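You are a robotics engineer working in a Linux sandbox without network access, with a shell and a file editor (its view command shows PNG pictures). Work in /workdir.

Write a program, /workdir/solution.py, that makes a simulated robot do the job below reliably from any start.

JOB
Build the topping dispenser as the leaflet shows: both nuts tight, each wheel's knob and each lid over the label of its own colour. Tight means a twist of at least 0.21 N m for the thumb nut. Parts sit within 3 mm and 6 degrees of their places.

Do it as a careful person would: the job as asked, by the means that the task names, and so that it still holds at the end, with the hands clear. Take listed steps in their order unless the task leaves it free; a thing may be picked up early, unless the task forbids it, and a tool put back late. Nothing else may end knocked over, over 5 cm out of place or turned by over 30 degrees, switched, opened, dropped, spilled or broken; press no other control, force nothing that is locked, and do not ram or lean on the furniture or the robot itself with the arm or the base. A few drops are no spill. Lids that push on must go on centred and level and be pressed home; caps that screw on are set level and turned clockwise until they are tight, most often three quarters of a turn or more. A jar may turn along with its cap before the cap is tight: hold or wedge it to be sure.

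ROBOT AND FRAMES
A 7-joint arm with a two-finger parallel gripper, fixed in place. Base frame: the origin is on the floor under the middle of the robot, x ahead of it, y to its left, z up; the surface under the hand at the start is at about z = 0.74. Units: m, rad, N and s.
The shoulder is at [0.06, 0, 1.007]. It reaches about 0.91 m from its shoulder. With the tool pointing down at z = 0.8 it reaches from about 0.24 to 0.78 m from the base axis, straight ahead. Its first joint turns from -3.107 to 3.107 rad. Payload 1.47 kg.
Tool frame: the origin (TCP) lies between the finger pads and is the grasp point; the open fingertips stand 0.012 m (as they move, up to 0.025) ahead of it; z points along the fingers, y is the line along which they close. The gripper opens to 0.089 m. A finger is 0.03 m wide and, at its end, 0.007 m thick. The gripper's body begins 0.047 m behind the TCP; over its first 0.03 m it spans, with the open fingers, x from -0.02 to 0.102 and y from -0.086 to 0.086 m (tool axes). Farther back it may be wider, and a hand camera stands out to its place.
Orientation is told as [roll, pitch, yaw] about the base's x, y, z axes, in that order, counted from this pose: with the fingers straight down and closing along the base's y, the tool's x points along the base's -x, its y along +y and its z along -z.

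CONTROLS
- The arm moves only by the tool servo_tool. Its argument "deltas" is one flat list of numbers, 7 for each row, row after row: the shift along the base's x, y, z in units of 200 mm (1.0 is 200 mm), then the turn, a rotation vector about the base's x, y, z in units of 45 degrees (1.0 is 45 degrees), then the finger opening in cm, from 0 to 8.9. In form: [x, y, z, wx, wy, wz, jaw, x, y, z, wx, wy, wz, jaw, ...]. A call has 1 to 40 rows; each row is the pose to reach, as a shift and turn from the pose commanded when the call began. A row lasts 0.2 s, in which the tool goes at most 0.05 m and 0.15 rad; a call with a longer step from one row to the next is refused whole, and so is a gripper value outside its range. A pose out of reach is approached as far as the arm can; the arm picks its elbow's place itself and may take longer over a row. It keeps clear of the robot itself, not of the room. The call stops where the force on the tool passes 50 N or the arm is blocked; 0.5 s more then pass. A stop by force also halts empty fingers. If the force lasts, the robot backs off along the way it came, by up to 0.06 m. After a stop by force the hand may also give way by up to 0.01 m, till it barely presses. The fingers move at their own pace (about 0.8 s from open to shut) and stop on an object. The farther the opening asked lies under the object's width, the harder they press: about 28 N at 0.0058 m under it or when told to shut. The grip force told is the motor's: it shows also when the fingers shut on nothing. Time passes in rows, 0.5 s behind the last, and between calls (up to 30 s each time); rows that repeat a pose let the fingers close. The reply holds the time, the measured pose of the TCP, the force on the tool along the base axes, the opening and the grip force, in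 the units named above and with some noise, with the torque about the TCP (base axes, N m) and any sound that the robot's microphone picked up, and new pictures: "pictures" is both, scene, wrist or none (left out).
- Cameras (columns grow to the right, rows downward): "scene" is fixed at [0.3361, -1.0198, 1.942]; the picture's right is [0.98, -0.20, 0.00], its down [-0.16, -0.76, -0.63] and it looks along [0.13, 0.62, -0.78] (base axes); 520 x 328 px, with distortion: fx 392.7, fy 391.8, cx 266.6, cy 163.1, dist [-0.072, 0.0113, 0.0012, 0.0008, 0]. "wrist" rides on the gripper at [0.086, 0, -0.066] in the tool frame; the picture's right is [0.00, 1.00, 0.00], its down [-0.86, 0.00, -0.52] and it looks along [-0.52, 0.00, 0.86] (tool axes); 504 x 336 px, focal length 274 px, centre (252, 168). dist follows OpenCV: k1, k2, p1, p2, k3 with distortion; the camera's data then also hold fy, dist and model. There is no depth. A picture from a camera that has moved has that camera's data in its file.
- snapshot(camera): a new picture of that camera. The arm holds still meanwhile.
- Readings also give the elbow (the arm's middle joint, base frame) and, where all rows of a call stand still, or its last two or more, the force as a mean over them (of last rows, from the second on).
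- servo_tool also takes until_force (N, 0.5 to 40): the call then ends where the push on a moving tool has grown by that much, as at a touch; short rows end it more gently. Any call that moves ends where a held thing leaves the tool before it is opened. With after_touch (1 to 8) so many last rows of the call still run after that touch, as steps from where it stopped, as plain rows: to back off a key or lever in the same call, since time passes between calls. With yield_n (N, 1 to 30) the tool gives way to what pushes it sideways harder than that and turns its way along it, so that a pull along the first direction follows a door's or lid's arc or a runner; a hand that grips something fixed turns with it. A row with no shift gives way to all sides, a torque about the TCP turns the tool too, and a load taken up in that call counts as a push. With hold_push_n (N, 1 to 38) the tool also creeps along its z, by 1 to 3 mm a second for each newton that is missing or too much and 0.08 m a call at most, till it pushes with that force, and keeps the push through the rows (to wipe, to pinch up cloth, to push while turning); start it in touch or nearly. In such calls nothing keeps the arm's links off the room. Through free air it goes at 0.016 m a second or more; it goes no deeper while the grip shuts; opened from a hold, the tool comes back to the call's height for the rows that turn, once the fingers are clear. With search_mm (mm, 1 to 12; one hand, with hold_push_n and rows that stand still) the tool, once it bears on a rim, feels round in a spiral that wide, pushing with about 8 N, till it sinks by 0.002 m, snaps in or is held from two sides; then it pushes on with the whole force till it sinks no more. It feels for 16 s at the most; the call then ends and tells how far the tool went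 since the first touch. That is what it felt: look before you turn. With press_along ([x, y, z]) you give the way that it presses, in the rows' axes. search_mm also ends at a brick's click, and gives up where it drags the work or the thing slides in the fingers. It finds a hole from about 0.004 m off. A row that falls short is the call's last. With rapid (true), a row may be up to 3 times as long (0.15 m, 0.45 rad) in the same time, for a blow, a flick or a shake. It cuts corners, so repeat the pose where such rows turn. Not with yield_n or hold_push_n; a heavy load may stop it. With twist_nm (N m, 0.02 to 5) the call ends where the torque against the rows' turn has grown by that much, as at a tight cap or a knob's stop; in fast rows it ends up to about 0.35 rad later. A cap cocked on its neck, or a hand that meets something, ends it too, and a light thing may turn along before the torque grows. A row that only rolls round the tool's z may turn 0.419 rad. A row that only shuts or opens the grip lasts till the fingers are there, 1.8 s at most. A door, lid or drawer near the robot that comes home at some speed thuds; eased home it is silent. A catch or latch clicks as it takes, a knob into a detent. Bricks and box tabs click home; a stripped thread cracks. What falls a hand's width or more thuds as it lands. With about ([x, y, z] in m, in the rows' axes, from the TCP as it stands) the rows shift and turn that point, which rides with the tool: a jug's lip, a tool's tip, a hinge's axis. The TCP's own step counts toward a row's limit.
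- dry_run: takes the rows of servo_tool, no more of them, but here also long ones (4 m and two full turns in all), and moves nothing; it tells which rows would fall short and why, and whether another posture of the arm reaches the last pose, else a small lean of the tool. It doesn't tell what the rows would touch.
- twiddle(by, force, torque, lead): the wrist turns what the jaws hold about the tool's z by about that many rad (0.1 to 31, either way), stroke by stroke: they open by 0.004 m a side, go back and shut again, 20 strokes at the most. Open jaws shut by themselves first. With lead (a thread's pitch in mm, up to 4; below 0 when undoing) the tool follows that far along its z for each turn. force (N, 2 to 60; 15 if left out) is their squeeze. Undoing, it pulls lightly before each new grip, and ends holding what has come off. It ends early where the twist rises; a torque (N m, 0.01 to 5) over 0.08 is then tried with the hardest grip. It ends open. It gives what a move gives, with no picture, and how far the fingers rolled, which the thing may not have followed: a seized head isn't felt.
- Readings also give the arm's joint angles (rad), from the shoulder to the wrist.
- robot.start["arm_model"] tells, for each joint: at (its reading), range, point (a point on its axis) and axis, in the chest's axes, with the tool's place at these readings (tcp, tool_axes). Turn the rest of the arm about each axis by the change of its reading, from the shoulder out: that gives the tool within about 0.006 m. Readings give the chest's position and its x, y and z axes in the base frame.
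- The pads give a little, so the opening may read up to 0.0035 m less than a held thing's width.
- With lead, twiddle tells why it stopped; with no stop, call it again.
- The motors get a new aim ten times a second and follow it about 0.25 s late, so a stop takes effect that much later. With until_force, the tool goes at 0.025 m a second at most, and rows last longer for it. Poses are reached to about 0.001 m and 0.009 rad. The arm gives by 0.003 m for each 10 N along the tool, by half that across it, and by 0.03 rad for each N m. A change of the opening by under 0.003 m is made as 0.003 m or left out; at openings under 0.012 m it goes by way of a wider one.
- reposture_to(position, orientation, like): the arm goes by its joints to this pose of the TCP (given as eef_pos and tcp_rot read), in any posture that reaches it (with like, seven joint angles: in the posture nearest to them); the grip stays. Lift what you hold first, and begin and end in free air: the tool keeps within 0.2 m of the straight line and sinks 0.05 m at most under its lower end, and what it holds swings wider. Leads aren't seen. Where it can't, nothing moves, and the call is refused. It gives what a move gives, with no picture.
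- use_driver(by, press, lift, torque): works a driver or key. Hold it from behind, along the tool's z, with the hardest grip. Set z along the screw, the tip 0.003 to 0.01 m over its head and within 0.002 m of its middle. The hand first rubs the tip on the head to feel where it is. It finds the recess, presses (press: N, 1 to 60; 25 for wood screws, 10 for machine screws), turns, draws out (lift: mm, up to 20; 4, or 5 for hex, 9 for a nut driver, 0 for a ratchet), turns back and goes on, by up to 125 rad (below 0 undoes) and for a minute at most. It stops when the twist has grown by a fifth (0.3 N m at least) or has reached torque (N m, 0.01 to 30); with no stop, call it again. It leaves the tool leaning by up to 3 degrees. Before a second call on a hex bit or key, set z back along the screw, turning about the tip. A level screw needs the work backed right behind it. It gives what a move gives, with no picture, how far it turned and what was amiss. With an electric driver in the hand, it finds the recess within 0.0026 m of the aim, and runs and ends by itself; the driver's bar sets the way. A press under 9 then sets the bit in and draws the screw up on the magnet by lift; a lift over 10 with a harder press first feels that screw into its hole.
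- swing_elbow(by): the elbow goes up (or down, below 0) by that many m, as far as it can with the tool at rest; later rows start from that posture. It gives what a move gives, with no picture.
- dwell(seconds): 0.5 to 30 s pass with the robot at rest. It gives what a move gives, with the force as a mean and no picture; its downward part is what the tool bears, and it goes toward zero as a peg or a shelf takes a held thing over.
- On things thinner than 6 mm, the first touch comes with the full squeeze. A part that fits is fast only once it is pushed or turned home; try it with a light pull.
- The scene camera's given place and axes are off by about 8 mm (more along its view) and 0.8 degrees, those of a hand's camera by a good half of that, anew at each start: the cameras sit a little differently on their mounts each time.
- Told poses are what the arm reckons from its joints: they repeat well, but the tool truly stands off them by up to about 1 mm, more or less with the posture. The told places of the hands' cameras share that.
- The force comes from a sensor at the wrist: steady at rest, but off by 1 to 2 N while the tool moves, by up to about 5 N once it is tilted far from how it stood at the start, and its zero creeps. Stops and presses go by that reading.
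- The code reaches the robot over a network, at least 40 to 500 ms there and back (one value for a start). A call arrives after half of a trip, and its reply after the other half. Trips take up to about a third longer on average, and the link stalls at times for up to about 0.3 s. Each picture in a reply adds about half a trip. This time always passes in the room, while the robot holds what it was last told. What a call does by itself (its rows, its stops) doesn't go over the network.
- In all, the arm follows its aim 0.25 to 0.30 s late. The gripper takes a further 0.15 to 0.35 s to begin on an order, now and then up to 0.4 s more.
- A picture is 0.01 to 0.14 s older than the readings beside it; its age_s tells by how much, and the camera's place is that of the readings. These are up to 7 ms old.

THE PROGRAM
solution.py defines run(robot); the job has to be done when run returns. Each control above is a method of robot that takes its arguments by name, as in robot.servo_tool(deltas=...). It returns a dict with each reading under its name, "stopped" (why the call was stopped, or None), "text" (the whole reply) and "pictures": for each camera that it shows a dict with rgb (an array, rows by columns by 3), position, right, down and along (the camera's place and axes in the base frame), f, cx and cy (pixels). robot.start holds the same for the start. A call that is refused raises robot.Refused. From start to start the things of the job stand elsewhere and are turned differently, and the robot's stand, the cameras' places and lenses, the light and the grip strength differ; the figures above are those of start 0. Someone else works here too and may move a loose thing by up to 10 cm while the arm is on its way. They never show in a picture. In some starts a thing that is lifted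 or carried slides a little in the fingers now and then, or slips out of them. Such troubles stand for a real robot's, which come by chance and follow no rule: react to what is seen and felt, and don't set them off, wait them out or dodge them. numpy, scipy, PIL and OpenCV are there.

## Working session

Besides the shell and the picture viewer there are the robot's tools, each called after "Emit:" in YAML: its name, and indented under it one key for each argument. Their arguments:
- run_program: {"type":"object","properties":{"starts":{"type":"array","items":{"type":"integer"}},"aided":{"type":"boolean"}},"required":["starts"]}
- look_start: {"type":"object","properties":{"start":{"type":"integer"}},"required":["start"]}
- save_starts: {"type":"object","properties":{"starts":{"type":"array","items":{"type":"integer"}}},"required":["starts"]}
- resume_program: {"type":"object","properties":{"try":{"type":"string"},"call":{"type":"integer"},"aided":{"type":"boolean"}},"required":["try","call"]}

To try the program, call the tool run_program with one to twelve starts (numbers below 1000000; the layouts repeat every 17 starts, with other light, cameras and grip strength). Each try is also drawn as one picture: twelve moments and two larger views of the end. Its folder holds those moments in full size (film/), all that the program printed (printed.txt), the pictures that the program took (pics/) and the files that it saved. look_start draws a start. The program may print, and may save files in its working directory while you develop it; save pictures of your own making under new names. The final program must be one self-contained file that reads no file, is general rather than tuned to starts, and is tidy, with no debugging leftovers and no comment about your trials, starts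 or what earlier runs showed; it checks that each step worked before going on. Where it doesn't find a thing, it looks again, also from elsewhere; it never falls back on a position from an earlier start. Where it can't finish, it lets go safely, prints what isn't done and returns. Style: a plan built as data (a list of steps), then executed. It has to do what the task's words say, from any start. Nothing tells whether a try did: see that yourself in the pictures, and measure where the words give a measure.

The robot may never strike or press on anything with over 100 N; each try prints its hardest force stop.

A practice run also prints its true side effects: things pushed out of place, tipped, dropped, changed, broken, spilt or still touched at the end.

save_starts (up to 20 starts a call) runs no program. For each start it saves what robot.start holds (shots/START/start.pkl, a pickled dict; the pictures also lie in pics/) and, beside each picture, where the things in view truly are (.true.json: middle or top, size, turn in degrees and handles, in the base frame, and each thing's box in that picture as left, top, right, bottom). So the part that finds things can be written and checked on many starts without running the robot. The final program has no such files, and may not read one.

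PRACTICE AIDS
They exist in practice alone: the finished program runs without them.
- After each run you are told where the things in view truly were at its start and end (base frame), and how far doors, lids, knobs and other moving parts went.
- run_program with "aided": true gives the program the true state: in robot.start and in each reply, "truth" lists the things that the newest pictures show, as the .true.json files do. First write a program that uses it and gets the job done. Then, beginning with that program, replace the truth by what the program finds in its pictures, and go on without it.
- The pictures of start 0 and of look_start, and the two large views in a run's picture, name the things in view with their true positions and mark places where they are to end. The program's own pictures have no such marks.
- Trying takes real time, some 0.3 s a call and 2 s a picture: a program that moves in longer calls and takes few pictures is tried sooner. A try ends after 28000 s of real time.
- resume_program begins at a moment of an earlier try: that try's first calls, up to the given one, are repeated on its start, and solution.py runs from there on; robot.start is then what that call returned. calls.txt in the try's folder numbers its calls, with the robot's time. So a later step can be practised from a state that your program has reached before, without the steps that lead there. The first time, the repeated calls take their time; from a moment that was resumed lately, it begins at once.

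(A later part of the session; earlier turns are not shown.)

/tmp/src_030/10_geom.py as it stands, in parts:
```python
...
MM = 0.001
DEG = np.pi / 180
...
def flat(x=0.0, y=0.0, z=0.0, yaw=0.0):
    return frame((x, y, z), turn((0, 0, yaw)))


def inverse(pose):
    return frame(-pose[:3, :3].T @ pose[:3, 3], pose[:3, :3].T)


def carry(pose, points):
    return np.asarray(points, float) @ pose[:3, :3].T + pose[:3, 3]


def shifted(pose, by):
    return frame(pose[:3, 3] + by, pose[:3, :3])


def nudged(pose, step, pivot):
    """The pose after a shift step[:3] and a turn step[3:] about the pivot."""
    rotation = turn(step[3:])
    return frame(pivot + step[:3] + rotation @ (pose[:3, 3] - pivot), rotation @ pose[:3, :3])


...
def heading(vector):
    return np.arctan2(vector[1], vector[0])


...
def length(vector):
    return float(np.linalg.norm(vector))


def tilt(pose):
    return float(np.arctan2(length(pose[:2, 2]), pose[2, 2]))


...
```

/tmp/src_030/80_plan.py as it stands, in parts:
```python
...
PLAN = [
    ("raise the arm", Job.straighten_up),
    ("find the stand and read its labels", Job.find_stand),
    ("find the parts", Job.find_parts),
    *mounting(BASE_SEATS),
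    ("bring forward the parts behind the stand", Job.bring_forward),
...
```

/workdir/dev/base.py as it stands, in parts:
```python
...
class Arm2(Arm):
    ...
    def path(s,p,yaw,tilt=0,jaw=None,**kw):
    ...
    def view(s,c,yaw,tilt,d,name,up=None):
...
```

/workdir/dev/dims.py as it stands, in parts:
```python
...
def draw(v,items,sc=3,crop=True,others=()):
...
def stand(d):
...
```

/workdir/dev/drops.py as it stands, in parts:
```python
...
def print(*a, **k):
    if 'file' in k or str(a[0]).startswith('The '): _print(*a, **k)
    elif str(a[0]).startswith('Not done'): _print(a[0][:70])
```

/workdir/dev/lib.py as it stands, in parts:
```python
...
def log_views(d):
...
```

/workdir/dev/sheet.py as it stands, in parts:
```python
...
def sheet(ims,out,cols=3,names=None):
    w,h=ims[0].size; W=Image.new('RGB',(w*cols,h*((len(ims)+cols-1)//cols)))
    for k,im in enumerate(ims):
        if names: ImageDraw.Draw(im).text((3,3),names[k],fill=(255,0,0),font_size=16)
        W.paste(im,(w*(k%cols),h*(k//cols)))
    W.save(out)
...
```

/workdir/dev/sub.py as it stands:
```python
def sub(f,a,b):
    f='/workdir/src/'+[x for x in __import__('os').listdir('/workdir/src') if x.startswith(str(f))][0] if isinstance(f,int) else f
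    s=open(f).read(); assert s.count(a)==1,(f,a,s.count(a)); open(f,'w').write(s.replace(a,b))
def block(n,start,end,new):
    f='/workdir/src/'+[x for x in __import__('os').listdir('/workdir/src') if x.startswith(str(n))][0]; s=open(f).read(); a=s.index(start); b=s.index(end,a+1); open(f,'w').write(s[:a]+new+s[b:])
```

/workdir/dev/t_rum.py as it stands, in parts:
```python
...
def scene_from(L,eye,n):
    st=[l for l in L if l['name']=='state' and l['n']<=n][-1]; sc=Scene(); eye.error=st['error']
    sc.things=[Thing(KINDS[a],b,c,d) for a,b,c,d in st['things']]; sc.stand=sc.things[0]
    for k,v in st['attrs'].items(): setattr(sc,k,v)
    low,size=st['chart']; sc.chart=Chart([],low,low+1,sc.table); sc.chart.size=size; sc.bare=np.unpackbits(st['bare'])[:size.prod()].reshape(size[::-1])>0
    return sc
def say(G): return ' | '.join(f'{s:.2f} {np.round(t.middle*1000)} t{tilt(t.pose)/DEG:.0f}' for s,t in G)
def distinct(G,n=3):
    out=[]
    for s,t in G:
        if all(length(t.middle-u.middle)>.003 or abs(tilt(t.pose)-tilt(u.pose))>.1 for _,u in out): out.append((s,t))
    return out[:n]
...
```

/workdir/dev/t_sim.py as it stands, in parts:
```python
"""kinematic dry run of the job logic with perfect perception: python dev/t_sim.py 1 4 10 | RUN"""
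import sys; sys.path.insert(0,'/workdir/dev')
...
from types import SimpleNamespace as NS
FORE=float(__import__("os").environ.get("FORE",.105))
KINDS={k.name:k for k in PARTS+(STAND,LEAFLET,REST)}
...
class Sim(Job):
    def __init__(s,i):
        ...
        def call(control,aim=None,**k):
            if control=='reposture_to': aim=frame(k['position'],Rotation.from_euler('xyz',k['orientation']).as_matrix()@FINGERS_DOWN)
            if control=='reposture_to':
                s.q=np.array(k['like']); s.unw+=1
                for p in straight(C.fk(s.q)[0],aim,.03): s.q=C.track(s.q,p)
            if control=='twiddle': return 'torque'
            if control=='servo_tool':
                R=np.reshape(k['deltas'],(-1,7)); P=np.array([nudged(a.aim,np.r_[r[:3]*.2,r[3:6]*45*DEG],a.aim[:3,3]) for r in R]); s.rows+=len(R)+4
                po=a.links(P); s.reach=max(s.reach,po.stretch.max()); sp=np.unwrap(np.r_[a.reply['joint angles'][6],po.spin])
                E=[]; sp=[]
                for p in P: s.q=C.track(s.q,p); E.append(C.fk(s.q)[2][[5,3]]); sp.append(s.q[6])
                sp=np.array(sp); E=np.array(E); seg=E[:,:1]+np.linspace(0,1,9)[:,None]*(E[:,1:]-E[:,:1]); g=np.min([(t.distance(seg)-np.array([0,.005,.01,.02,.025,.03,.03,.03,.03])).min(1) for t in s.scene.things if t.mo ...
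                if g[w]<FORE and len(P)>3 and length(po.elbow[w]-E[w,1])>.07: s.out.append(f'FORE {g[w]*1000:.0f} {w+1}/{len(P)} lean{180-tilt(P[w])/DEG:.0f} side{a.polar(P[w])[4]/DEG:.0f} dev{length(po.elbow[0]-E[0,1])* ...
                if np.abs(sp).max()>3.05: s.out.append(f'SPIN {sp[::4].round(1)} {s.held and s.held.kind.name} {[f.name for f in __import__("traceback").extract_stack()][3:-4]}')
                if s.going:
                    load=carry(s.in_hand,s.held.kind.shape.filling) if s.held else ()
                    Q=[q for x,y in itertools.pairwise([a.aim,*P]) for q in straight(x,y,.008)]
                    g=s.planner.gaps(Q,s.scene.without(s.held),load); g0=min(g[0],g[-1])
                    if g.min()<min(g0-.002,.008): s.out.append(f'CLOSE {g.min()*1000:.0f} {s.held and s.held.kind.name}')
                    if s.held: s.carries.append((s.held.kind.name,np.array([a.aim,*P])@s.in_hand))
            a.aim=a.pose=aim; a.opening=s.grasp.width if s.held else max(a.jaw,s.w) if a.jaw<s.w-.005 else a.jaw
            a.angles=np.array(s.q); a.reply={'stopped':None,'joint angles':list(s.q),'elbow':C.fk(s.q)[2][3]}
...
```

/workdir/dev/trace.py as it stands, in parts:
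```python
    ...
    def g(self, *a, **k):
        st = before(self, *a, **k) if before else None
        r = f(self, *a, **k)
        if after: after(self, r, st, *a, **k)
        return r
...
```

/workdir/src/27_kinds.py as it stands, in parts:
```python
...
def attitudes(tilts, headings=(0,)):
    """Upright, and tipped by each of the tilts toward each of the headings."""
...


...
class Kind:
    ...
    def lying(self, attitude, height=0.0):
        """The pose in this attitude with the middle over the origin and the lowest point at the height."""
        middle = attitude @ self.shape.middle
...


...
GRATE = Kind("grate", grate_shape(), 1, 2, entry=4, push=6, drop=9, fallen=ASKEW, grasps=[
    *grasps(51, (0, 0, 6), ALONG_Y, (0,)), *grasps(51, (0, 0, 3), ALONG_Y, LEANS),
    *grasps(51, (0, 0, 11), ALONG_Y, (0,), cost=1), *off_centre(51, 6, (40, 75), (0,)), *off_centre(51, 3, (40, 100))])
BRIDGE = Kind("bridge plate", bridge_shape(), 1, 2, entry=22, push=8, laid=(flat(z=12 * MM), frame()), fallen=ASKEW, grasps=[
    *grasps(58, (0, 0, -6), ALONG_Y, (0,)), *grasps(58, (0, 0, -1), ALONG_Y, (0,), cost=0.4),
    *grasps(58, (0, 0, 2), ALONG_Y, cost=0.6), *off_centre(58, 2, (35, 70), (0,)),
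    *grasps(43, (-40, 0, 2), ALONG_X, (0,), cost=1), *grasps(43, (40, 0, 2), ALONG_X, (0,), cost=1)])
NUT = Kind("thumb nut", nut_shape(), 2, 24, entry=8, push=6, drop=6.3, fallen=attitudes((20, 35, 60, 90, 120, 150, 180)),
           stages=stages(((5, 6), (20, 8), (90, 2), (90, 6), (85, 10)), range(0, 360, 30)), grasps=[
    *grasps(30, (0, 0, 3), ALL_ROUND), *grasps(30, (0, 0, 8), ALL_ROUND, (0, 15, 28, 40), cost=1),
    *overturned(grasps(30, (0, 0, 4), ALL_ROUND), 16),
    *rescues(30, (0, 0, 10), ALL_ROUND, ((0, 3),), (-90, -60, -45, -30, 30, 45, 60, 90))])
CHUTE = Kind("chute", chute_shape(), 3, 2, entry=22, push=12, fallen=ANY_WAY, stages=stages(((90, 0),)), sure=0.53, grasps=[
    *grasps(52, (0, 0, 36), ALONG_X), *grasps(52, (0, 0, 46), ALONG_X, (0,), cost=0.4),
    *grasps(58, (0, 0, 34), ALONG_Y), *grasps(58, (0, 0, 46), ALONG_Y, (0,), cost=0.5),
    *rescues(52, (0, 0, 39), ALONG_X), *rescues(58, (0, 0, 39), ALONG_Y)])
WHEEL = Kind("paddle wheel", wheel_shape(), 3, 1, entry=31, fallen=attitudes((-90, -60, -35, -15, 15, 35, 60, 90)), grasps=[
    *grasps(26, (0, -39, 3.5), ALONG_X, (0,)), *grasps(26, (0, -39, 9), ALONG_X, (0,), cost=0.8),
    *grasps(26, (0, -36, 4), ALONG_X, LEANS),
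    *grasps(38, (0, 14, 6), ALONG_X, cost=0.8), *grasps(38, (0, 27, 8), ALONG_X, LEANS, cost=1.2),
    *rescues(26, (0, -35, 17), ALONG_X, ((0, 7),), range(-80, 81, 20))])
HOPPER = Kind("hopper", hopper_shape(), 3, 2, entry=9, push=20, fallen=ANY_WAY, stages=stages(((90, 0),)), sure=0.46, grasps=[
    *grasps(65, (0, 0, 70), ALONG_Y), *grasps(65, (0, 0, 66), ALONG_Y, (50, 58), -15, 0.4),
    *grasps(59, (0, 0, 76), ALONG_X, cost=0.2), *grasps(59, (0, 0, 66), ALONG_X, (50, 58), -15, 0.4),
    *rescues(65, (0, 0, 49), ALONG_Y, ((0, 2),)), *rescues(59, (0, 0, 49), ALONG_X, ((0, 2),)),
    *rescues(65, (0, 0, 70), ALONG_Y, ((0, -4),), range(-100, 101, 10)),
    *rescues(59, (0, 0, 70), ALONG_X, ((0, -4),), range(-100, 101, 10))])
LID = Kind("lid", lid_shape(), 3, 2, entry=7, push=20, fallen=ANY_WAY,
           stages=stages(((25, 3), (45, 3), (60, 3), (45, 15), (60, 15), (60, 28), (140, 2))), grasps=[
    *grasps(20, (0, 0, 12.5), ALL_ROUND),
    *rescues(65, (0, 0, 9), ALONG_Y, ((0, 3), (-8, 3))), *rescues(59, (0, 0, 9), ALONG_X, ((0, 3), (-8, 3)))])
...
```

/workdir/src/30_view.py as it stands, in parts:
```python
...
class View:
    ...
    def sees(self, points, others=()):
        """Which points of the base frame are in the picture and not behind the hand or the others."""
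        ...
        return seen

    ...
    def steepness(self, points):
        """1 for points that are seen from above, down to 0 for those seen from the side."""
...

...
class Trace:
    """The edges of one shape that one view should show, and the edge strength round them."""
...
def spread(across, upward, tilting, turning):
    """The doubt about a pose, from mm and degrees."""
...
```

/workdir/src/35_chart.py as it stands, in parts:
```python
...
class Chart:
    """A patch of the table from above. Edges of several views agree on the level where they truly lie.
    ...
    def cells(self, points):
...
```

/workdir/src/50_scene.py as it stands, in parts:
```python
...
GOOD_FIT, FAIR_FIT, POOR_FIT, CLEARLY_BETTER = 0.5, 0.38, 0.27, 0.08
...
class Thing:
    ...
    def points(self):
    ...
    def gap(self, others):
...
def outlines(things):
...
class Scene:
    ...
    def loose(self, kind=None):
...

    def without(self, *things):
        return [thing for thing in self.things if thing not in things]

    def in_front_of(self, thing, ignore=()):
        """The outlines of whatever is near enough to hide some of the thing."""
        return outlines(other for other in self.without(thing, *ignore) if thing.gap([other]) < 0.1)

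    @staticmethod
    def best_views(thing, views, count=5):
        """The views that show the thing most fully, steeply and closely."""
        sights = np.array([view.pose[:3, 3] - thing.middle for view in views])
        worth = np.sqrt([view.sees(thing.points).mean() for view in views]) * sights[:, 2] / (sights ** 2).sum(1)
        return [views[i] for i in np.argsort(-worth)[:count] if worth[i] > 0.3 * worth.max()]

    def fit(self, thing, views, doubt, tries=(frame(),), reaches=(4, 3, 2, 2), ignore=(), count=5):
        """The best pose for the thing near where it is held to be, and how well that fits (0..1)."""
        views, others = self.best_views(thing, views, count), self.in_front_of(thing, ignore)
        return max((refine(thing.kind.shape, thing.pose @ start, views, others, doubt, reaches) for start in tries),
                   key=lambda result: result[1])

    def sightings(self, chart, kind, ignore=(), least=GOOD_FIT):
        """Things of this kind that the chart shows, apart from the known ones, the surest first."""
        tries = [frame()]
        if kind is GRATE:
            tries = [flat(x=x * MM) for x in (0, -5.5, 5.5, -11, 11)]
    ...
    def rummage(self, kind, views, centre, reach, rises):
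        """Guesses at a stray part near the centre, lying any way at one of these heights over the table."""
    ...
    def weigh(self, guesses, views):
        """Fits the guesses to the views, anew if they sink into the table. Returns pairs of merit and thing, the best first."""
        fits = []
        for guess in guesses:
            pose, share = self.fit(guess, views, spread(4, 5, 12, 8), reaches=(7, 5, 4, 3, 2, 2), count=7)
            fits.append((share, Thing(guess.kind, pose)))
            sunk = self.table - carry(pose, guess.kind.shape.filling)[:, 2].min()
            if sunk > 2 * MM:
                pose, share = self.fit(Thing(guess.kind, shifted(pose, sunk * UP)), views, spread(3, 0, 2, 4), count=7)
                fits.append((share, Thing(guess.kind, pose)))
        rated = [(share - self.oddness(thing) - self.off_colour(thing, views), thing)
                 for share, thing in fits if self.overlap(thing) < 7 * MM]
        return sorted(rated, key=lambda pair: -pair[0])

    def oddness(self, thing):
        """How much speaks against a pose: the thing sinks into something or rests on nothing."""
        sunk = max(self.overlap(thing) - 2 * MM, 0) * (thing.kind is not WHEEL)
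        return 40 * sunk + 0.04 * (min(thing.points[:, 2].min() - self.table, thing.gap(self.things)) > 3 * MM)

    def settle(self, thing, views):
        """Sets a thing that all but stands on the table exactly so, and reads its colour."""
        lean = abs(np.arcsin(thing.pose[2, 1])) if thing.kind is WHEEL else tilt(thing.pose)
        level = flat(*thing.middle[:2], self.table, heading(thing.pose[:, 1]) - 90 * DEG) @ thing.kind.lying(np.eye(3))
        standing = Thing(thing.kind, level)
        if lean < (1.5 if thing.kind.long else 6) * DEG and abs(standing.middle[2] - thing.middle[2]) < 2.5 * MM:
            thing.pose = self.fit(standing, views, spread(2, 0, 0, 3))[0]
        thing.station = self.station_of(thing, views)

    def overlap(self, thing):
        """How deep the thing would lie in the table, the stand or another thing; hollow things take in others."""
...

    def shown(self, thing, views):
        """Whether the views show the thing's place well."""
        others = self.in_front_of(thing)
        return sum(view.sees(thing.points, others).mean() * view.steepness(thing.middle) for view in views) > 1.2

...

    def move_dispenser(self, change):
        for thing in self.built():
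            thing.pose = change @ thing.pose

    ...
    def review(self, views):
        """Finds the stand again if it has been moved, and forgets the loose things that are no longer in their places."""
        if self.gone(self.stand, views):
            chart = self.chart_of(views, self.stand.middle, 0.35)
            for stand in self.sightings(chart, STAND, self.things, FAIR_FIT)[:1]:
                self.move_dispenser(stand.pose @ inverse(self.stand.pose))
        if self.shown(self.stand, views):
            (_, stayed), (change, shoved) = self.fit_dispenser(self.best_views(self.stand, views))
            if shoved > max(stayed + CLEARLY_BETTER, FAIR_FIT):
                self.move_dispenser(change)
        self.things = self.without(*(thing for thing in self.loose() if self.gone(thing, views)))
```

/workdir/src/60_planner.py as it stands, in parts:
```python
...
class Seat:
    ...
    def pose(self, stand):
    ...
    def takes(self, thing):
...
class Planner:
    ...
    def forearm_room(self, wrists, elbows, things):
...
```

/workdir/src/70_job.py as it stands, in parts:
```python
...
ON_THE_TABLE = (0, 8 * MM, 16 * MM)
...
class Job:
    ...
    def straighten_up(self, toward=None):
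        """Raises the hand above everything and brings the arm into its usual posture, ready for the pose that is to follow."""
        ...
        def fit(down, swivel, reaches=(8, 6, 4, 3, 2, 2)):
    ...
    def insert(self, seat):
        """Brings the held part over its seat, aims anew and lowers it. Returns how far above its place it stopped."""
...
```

```bash
cd /workdir && grep -l leant runs/0[23]*/note.txt; grep "disp\|push\|PARK" runs/033_start700/note.txt | cut -c1-150 | head -12; cat > dev/t_dbg.py <<'EOF'
import sys; sys.path.insert(0,'/workdir/dev')
from t_rum import *
L,eye,V=log_views('033_start702'); sc=scene_from(L,eye,80)
W=[v for v in V if 73<v.n<=91]; C=[v for v in V if 91<v.n<=99]
G=sc.weigh(sc.rummage(GRATE,W,np.array([.772,-.286,.749]),.2,ON_THE_TABLE),W)
for m,t in distinct(G,8):
    print(say([(m,t)]),[round(v.sees(t.points).mean(),2) for v in W+C],sum(v.sees(t.points).mean()*v.steepness(t.middle) for v in W+C).round(2),[(v.n,len(Trace(v,t.kind.shape,inverse(v.pose)@t.pose,sc.in_front_of(t),2).points)) for v in sc.best_views(t,W+C,7)])
EOF
python dev/t_dbg.py | sed 's/np.float64//g'
```

```text
runs/033_start704/note.txt
[56]   disp [-0.   0.1 -0. ] [0. 0. 0.] 0.88
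[63]   disp [0.3 0.4 0. ] [-0. -0. -0.] 0.88
[73]   disp [-0.3 -0.2 -0. ] [-0.  0.  0.] 0.93
[80]   disp [0.2 0.2 0. ] [-0. -0. -0.] 0.87
[80]  PARK lid (837.7,315.5,740.1) yaw 32.5 tilt 0.0 to (556.8,-408.4,740.1) yaw -80.0 tilt 0.0
[100]   disp [-0.5 -0.6 -0. ] [-0.  0.  0.] 0.53
[107]   disp [ 0.1 -0.3 -0. ] [0. 0. 0.] 0.82
[123]   disp [-0.  -0.9  0. ] [-0. -0. -0.] 0.81
[136]   disp [-0.   0.1  0. ] [-0.  -0.   0.1] 0.79
[144]   disp [0.  2.3 0. ] [ 0.  0. -0.] 0.77
[157]   disp [ 0.3 -0.  -0. ] [-0. -0. -0.] 0.86
[166]   disp [ 0.  -2.1  0. ] [-0. -0. -0.] 0.81
0.88 [1028. -317.  782.] t50 [(0.11), (0.93), (0.0), (0.0), (0.0), (0.08), (0.15), (0.07), (0.0), (0.0), (0.0), (0.56)] 0.52 [(78, 470), (99, 89), (89, 19)]
0.74 [ 743. -362.  750.] t0 [(0.33), (0.95), (0.73), (1.0), (0.96), (0.97), (1.0), (0.87), (0.91), (0.0), (0.84), (1.0)] 7.69 [(97, 448), (93, 474), (82, 525), (91, 455), (99, 508), (87, 495), (89, 525)]
0.67 [ 742. -361.  753.] t2 [(0.26), (0.96), (0.73), (1.0), (0.96), (0.98), (1.0), (0.87), (0.91), (0.0), (0.83), (1.0)] 7.63 [(97, 446), (93, 473), (82, 525), (91, 454), (99, 509), (87, 497), (89, 525)]
0.67 [ 732. -362.  750.] t1 [(0.33), (1.0), (0.74), (1.0), (0.98), (0.99), (1.0), (0.85), (0.94), (0.0), (0.83), (1.0)] 7.88 [(97, 450), (93, 489), (82, 525), (91, 439), (99, 510), (87, 524), (89, 525)]
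0.65 [ 754. -363.  750.] t1 [(0.33), (0.92), (0.74), (1.0), (0.96), (0.94), (1.0), (0.89), (0.9), (0.0), (0.85), (0.95)] 7.49 [(97, 446), (93, 455), (82, 525), (91, 468), (99, 454), (87, 460), (89, 525)]
0.61 [ 776. -364.  749.] t1 [(0.32), (0.83), (0.75), (1.0), (0.91), (0.85), (1.0), (0.94), (0.83), (0.0), (0.88), (0.9)] 7.03 [(97, 449), (91, 490), (82, 525), (93, 412), (99, 425), (87, 420), (89, 525)]
0.60 [ 737. -362.  751.] t0 [(0.33), (0.97), (0.74), (1.0), (0.97), (0.98), (1.0), (0.86), (0.94), (0.0), (0.83), (1.0)] 7.77 [(97, 447), (93, 480), (82, 525), (91, 445), (99, 510), (87, 509), (89, 525)]
0.56 [ 688. -360.  750.] t1 [(0.33), (1.0), (0.73), (1.0), (1.0), (1.0), (1.0), (0.72), (0.92), (0.04), (0.78), (1.0)] 8.03 [(93, 448), (87, 525), (82, 510), (97, 399), (89, 525), (99, 510), (91, 362)]
```

```bash
cd /workdir && cat >> dev/t_dbg.py <<'EOF'
sheet([draw(v,outlines([G[0][1]]),1,False) for v in V if v.n in (78,99)]+[Image.fromarray(v.rgb) for v in V if v.n in (78,99)],'v/a.png',2)
EOF
python dev/t_dbg.py > /dev/null
```

```text
(no output)
```

View /workdir/v/a.png

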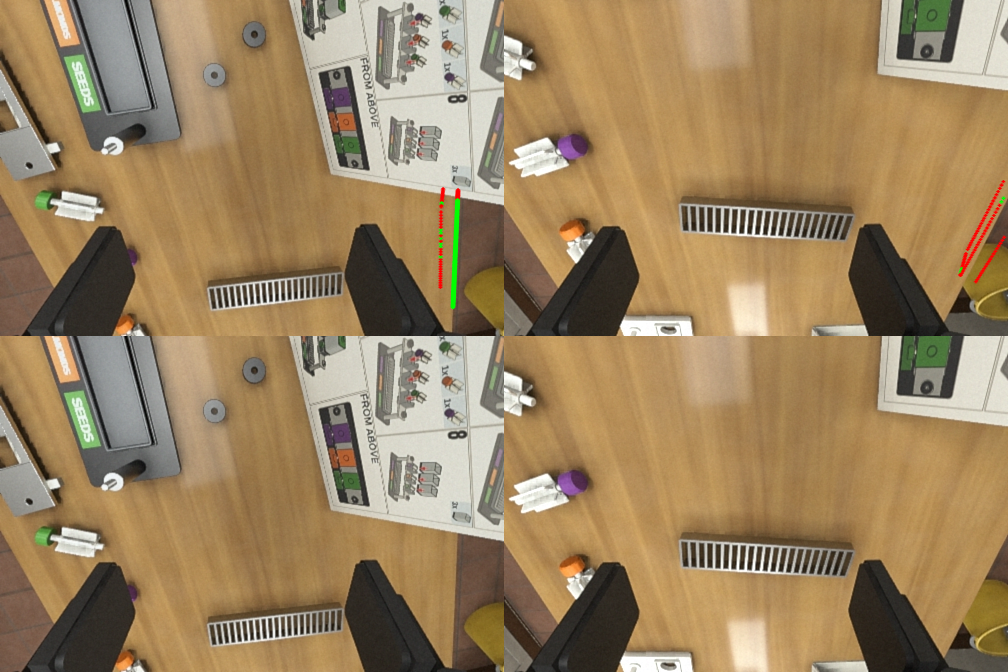

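```bash
cd /workdir && python - <<'EOF'
import sys; sys.path.insert(0,'dev')
from sub import *
block(50,"    def shown(","    def move_dispenser",'''    @staticmethod
    def shown(thing, views, others=()):
        """How well the views show the thing's place; from 1 up, that is well enough to judge by."""
        return sum(view.sees(thing.points, others).mean() * view.steepness(thing.middle) for view in views) / 1.2

    def gone(self, thing, views):
        """Whether the views show the thing's place well, and the thing is not there."""
        return self.shown(thing, views, self.in_front_of(thing)) > 1 and self.fit(thing, views, spread(1, 1, 1, 1))[1] < FAIR_FIT

''')
sub(50,"if self.shown(self.stand, views):","if self.shown(self.stand, views) > 1:")
sub(50,"share - self.oddness(thing) - ","share - self.oddness(thing, views) - ")
block(50,"    def oddness(","    def settle(",'''    def oddness(self, thing, views):
        """How much speaks against a pose: the thing sinks into something, rests on nothing or is hardly in view."""
        sunk = max(self.overlap(thing) - 2 * MM, 0) * (thing.kind is not WHEEL)
        afloat = min(thing.points[:, 2].min() - self.table, thing.gap(self.things)) > 3 * MM
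        return 40 * sunk + 0.04 * afloat + 0.5 * max(1 - self.shown(thing, views), 0)

''')
s=open('dev/t_sim.py').read(); a=s.index("                sp=np.array(sp); E="); b=s.index("                if np.abs(sp).max()>3.05")
s=s[:a]+'''                sp=np.array(sp); E=np.array(E); g=s.planner.forearm_room(E[:,0],E[:,1],s.scene.without(s.held)); w=g.argmin()
                if g[w]<FORE and len(P)>3: s.out.append(f'FORE {g[w]*1000:.0f} {w+1}/{len(P)} lean{180-tilt(P[w])/DEG:.0f} z{E[w,0,2]-s.scene.table:.3f} {s.held and s.held.kind.name} {[f.name for f in __import__("traceback").extract_stack() if "70_job" in f.filename][-3:]}')
'''+s[b:]
open('dev/t_sim.py','w').write(s.replace('"FORE",.105','"FORE",.012'))
EOF
cat > dev/t_mc.py <<'EOF'
"""kinematic dry runs with jitter, moved parts and falls: python dev/t_mc.py a b"""
import sys; sys.path.insert(0,'/workdir/dev')
from t_sim import *
RUNS={int(d.split('start')[1])%17:d.split('/')[-1] for d in sorted(glob.glob('/workdir/runs/01[457]_*'))}
FALLS={NUT:((0,0),(0,0),(180,0),(90,0)),CHUTE:((0,0),(90,0),(90,90)),HOPPER:((0,0),(90,0),(90,90)),LID:((0,0),(0,0),(0,0),(145,0))}
def upset(j,seat,rng):
    sc=j.scene; C=[t for t in sc.loose() if seat.takes(t)]; t=C[rng.integers(len(C))]; p0,m0,k=t.pose,t.middle,t.kind; mover=rng.random()<.5
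    out=ndimage.distance_transform_edt(~sc.area)*Chart.CELL
    for _ in range(200):
        if mover: a=rng.random()*7; t.pose=shifted(p0,rng.uniform(.04,.1)*np.array([np.cos(a),np.sin(a),0]))@flat(yaw=rng.normal(0,.15)); by=0
        else:
            p=m0+(seat.pose(sc.stand)[:3,3]-m0)*rng.random()+rng.normal(0,.04,3); F=FALLS.get(k,((0,0),)); by,an=F[rng.integers(len(F))]
            t.pose=flat(*p[:2],sc.table,heading(p0[:,0])+rng.normal(0,.3 if k.long else 3))@k.lying(attitudes((by,),(an,))[1])
        c=sc.chart.cells(t.middle); O=sc.without(t)
        if min(t.gap(O),min(o.gap([t]) for o in O))>(.01 if mover else .002) and out[c[1],c[0]]<.04 and length((t.middle-j.arm.shoulder)[:2])<.88 and not (k is BRIDGE and mover):
            return f"{'moved' if mover else 'fell'} {k.name} t{by} {carry(inverse(sc.stand.pose),t.middle)[:2].round(2)} r{length((t.middle-j.arm.shoulder)[:2]):.2f}"
    t.pose=p0
def one(seed,stop=False):
    rng=np.random.default_rng(seed); j=Sim(RUNS[seed%17]); j.straighten_up(); story={}
    for t in j.scene.things: t.pose=nudged(t.pose,np.r_[rng.normal(0,.001,2),0,0,0,rng.normal(0,.5*DEG)],t.middle)
    for title,action,*args in PLAN[3:-1]:
        if args and args[0].kind is not BRIDGE and rng.random()<.3: story.setdefault(args[0].kind,[]).append(upset(j,args[0],rng))
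        j.out=[]
        for attempt in range(3):
            j.planner.whim=.25*attempt
            try: getattr(j,action.__name__)(*args); break
            except Trouble as e:
                j.out.append(f'TROUBLE {e}'); j.scene.things=list(j.all)
                if stop: return j,args
        else: attempt=9
        bad=[o for o in j.out if not o.startswith(('park','DRAG'))]
        if bad: print(seed,title,story.get(args and args[0].kind or 0),'FAIL'*(attempt==9),' | '.join(dict.fromkeys(j.out))[:330],flush=True)
        if attempt==9: break
    return sum(map(len,story.values()))
if __name__=='__main__':
    print('upsets',sum(one(seed) for seed in range(*map(int,sys.argv[1:]))))
EOF
export OMP_NUM_THREADS=1; python dev/t_mc.py 0 34 > /tmp/mc_a.txt 2>&1 & python dev/t_mc.py 34 68 > /tmp/mc_b.txt 2>&1; wait; cat /tmp/mc_a.txt /tmp/mc_b.txt | cut -c1-420 | head -40
```

```text
Still running in the background as job /tmp/bash_jobs.1000/395b1998a6bc (pid 12007).
```

```bash
cd /workdir && cat /tmp/bash_jobs.1000/395b1998a6bc/stdout | tail -30; cat /tmp/bash_jobs.1000/395b1998a6bc/stderr | tail; echo ----; cat /tmp/mc_a.txt | cut -c1-400 | tail -60; echo ----; cat /tmp/mc_b.txt | cut -c1-400 | tail -60
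```

```text
19 mount the right lid ['fell lid t145 [0.07 0.12] r0.67'] FAIL TROUBLE the lid cannot be taken as it lies
upsets 148
upsets 138
----
19 mount the right lid ['fell lid t145 [0.07 0.12] r0.67'] FAIL TROUBLE the lid cannot be taken as it lies
upsets 148
----
upsets 138
```

```bash
cd /workdir && cat dev/t_mc.py && cat dev/build.sh && wc -l src/*.py
```

```text
"""kinematic dry runs with jitter, moved parts and falls: python dev/t_mc.py a b"""
import sys; sys.path.insert(0,'/workdir/dev')
from t_sim import *
RUNS={int(d.split('start')[1])%17:d.split('/')[-1] for d in sorted(glob.glob('/workdir/runs/01[457]_*'))}
FALLS={NUT:((0,0),(0,0),(180,0),(90,0)),CHUTE:((0,0),(90,0),(90,90)),HOPPER:((0,0),(90,0),(90,90)),LID:((0,0),(0,0),(0,0),(145,0))}
def upset(j,seat,rng):
    sc=j.scene; C=[t for t in sc.loose() if seat.takes(t)]; t=C[rng.integers(len(C))]; p0,m0,k=t.pose,t.middle,t.kind; mover=rng.random()<.5
    out=ndimage.distance_transform_edt(~sc.area)*Chart.CELL
    for _ in range(200):
        if mover: a=rng.random()*7; t.pose=shifted(p0,rng.uniform(.04,.1)*np.array([np.cos(a),np.sin(a),0]))@flat(yaw=rng.normal(0,.15)); by=0
        else:
            p=m0+(seat.pose(sc.stand)[:3,3]-m0)*rng.random()+rng.normal(0,.04,3); F=FALLS.get(k,((0,0),)); by,an=F[rng.integers(len(F))]
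            t.pose=flat(*p[:2],sc.table,heading(p0[:,0])+rng.normal(0,.3 if k.long else 3))@k.lying(attitudes((by,),(an,))[1])
        c=sc.chart.cells(t.middle); O=sc.without(t)
        if min(t.gap(O),min(o.gap([t]) for o in O))>(.01 if mover else .002) and out[c[1],c[0]]<.04 and length((t.middle-j.arm.shoulder)[:2])<.88 and not (k is BRIDGE and mover):
            return f"{'moved' if mover else 'fell'} {k.name} t{by} {carry(inverse(sc.stand.pose),t.middle)[:2].round(2)} r{length((t.middle-j.arm.shoulder)[:2]):.2f}"
    t.pose=p0
def one(seed,stop=False):
    rng=np.random.default_rng(seed); j=Sim(RUNS[seed%17]); j.straighten_up(); story={}
    for t in j.scene.things: t.pose=nudged(t.pose,np.r_[rng.normal(0,.001,2),0,0,0,rng.normal(0,.5*DEG)],t.middle)
    for title,action,*args in PLAN[3:-1]:
        if args and args[0].kind is not BRIDGE and rng.random()<.3: story.setdefault(args[0].kind,[]).append(upset(j,args[0],rng))
        j.out=[]
        for attempt in range(3):
            j.planner.whim=.25*attempt
            try: getattr(j,action.__name__)(*args); break
            except Trouble as e:
                j.out.append(f'TROUBLE {e}'); j.scene.things=list(j.all)
                if stop: return j,args
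        else: attempt=9
        bad=[o for o in j.out if not o.startswith(('park','DRAG'))]
        if bad: print(seed,title,story.get(args and args[0].kind or 0),'FAIL'*(attempt==9),' | '.join(dict.fromkeys(j.out))[:330],flush=True)
        if attempt==9: break
    return sum(map(len,story.values()))
if __name__=='__main__':
    print('upsets',sum(one(seed) for seed in range(*map(int,sys.argv[1:]))))
#!/bin/bash
# build.sh            -> final solution.py ; build.sh a.py b.py -> with dev files appended
cd /workdir; cat src/*.py "$@" > solution.py; python -m py_compile solution.py && rm -rf __pycache__ && wc -l solution.py
   110 src/10_geom.py
   115 src/20_shape.py
   133 src/25_parts.py
   147 src/27_kinds.py
   187 src/30_view.py
   108 src/35_chart.py
   210 src/40_arm.py
   314 src/50_scene.py
   407 src/60_planner.py
   451 src/70_job.py
    52 src/80_plan.py
  2234 total
```

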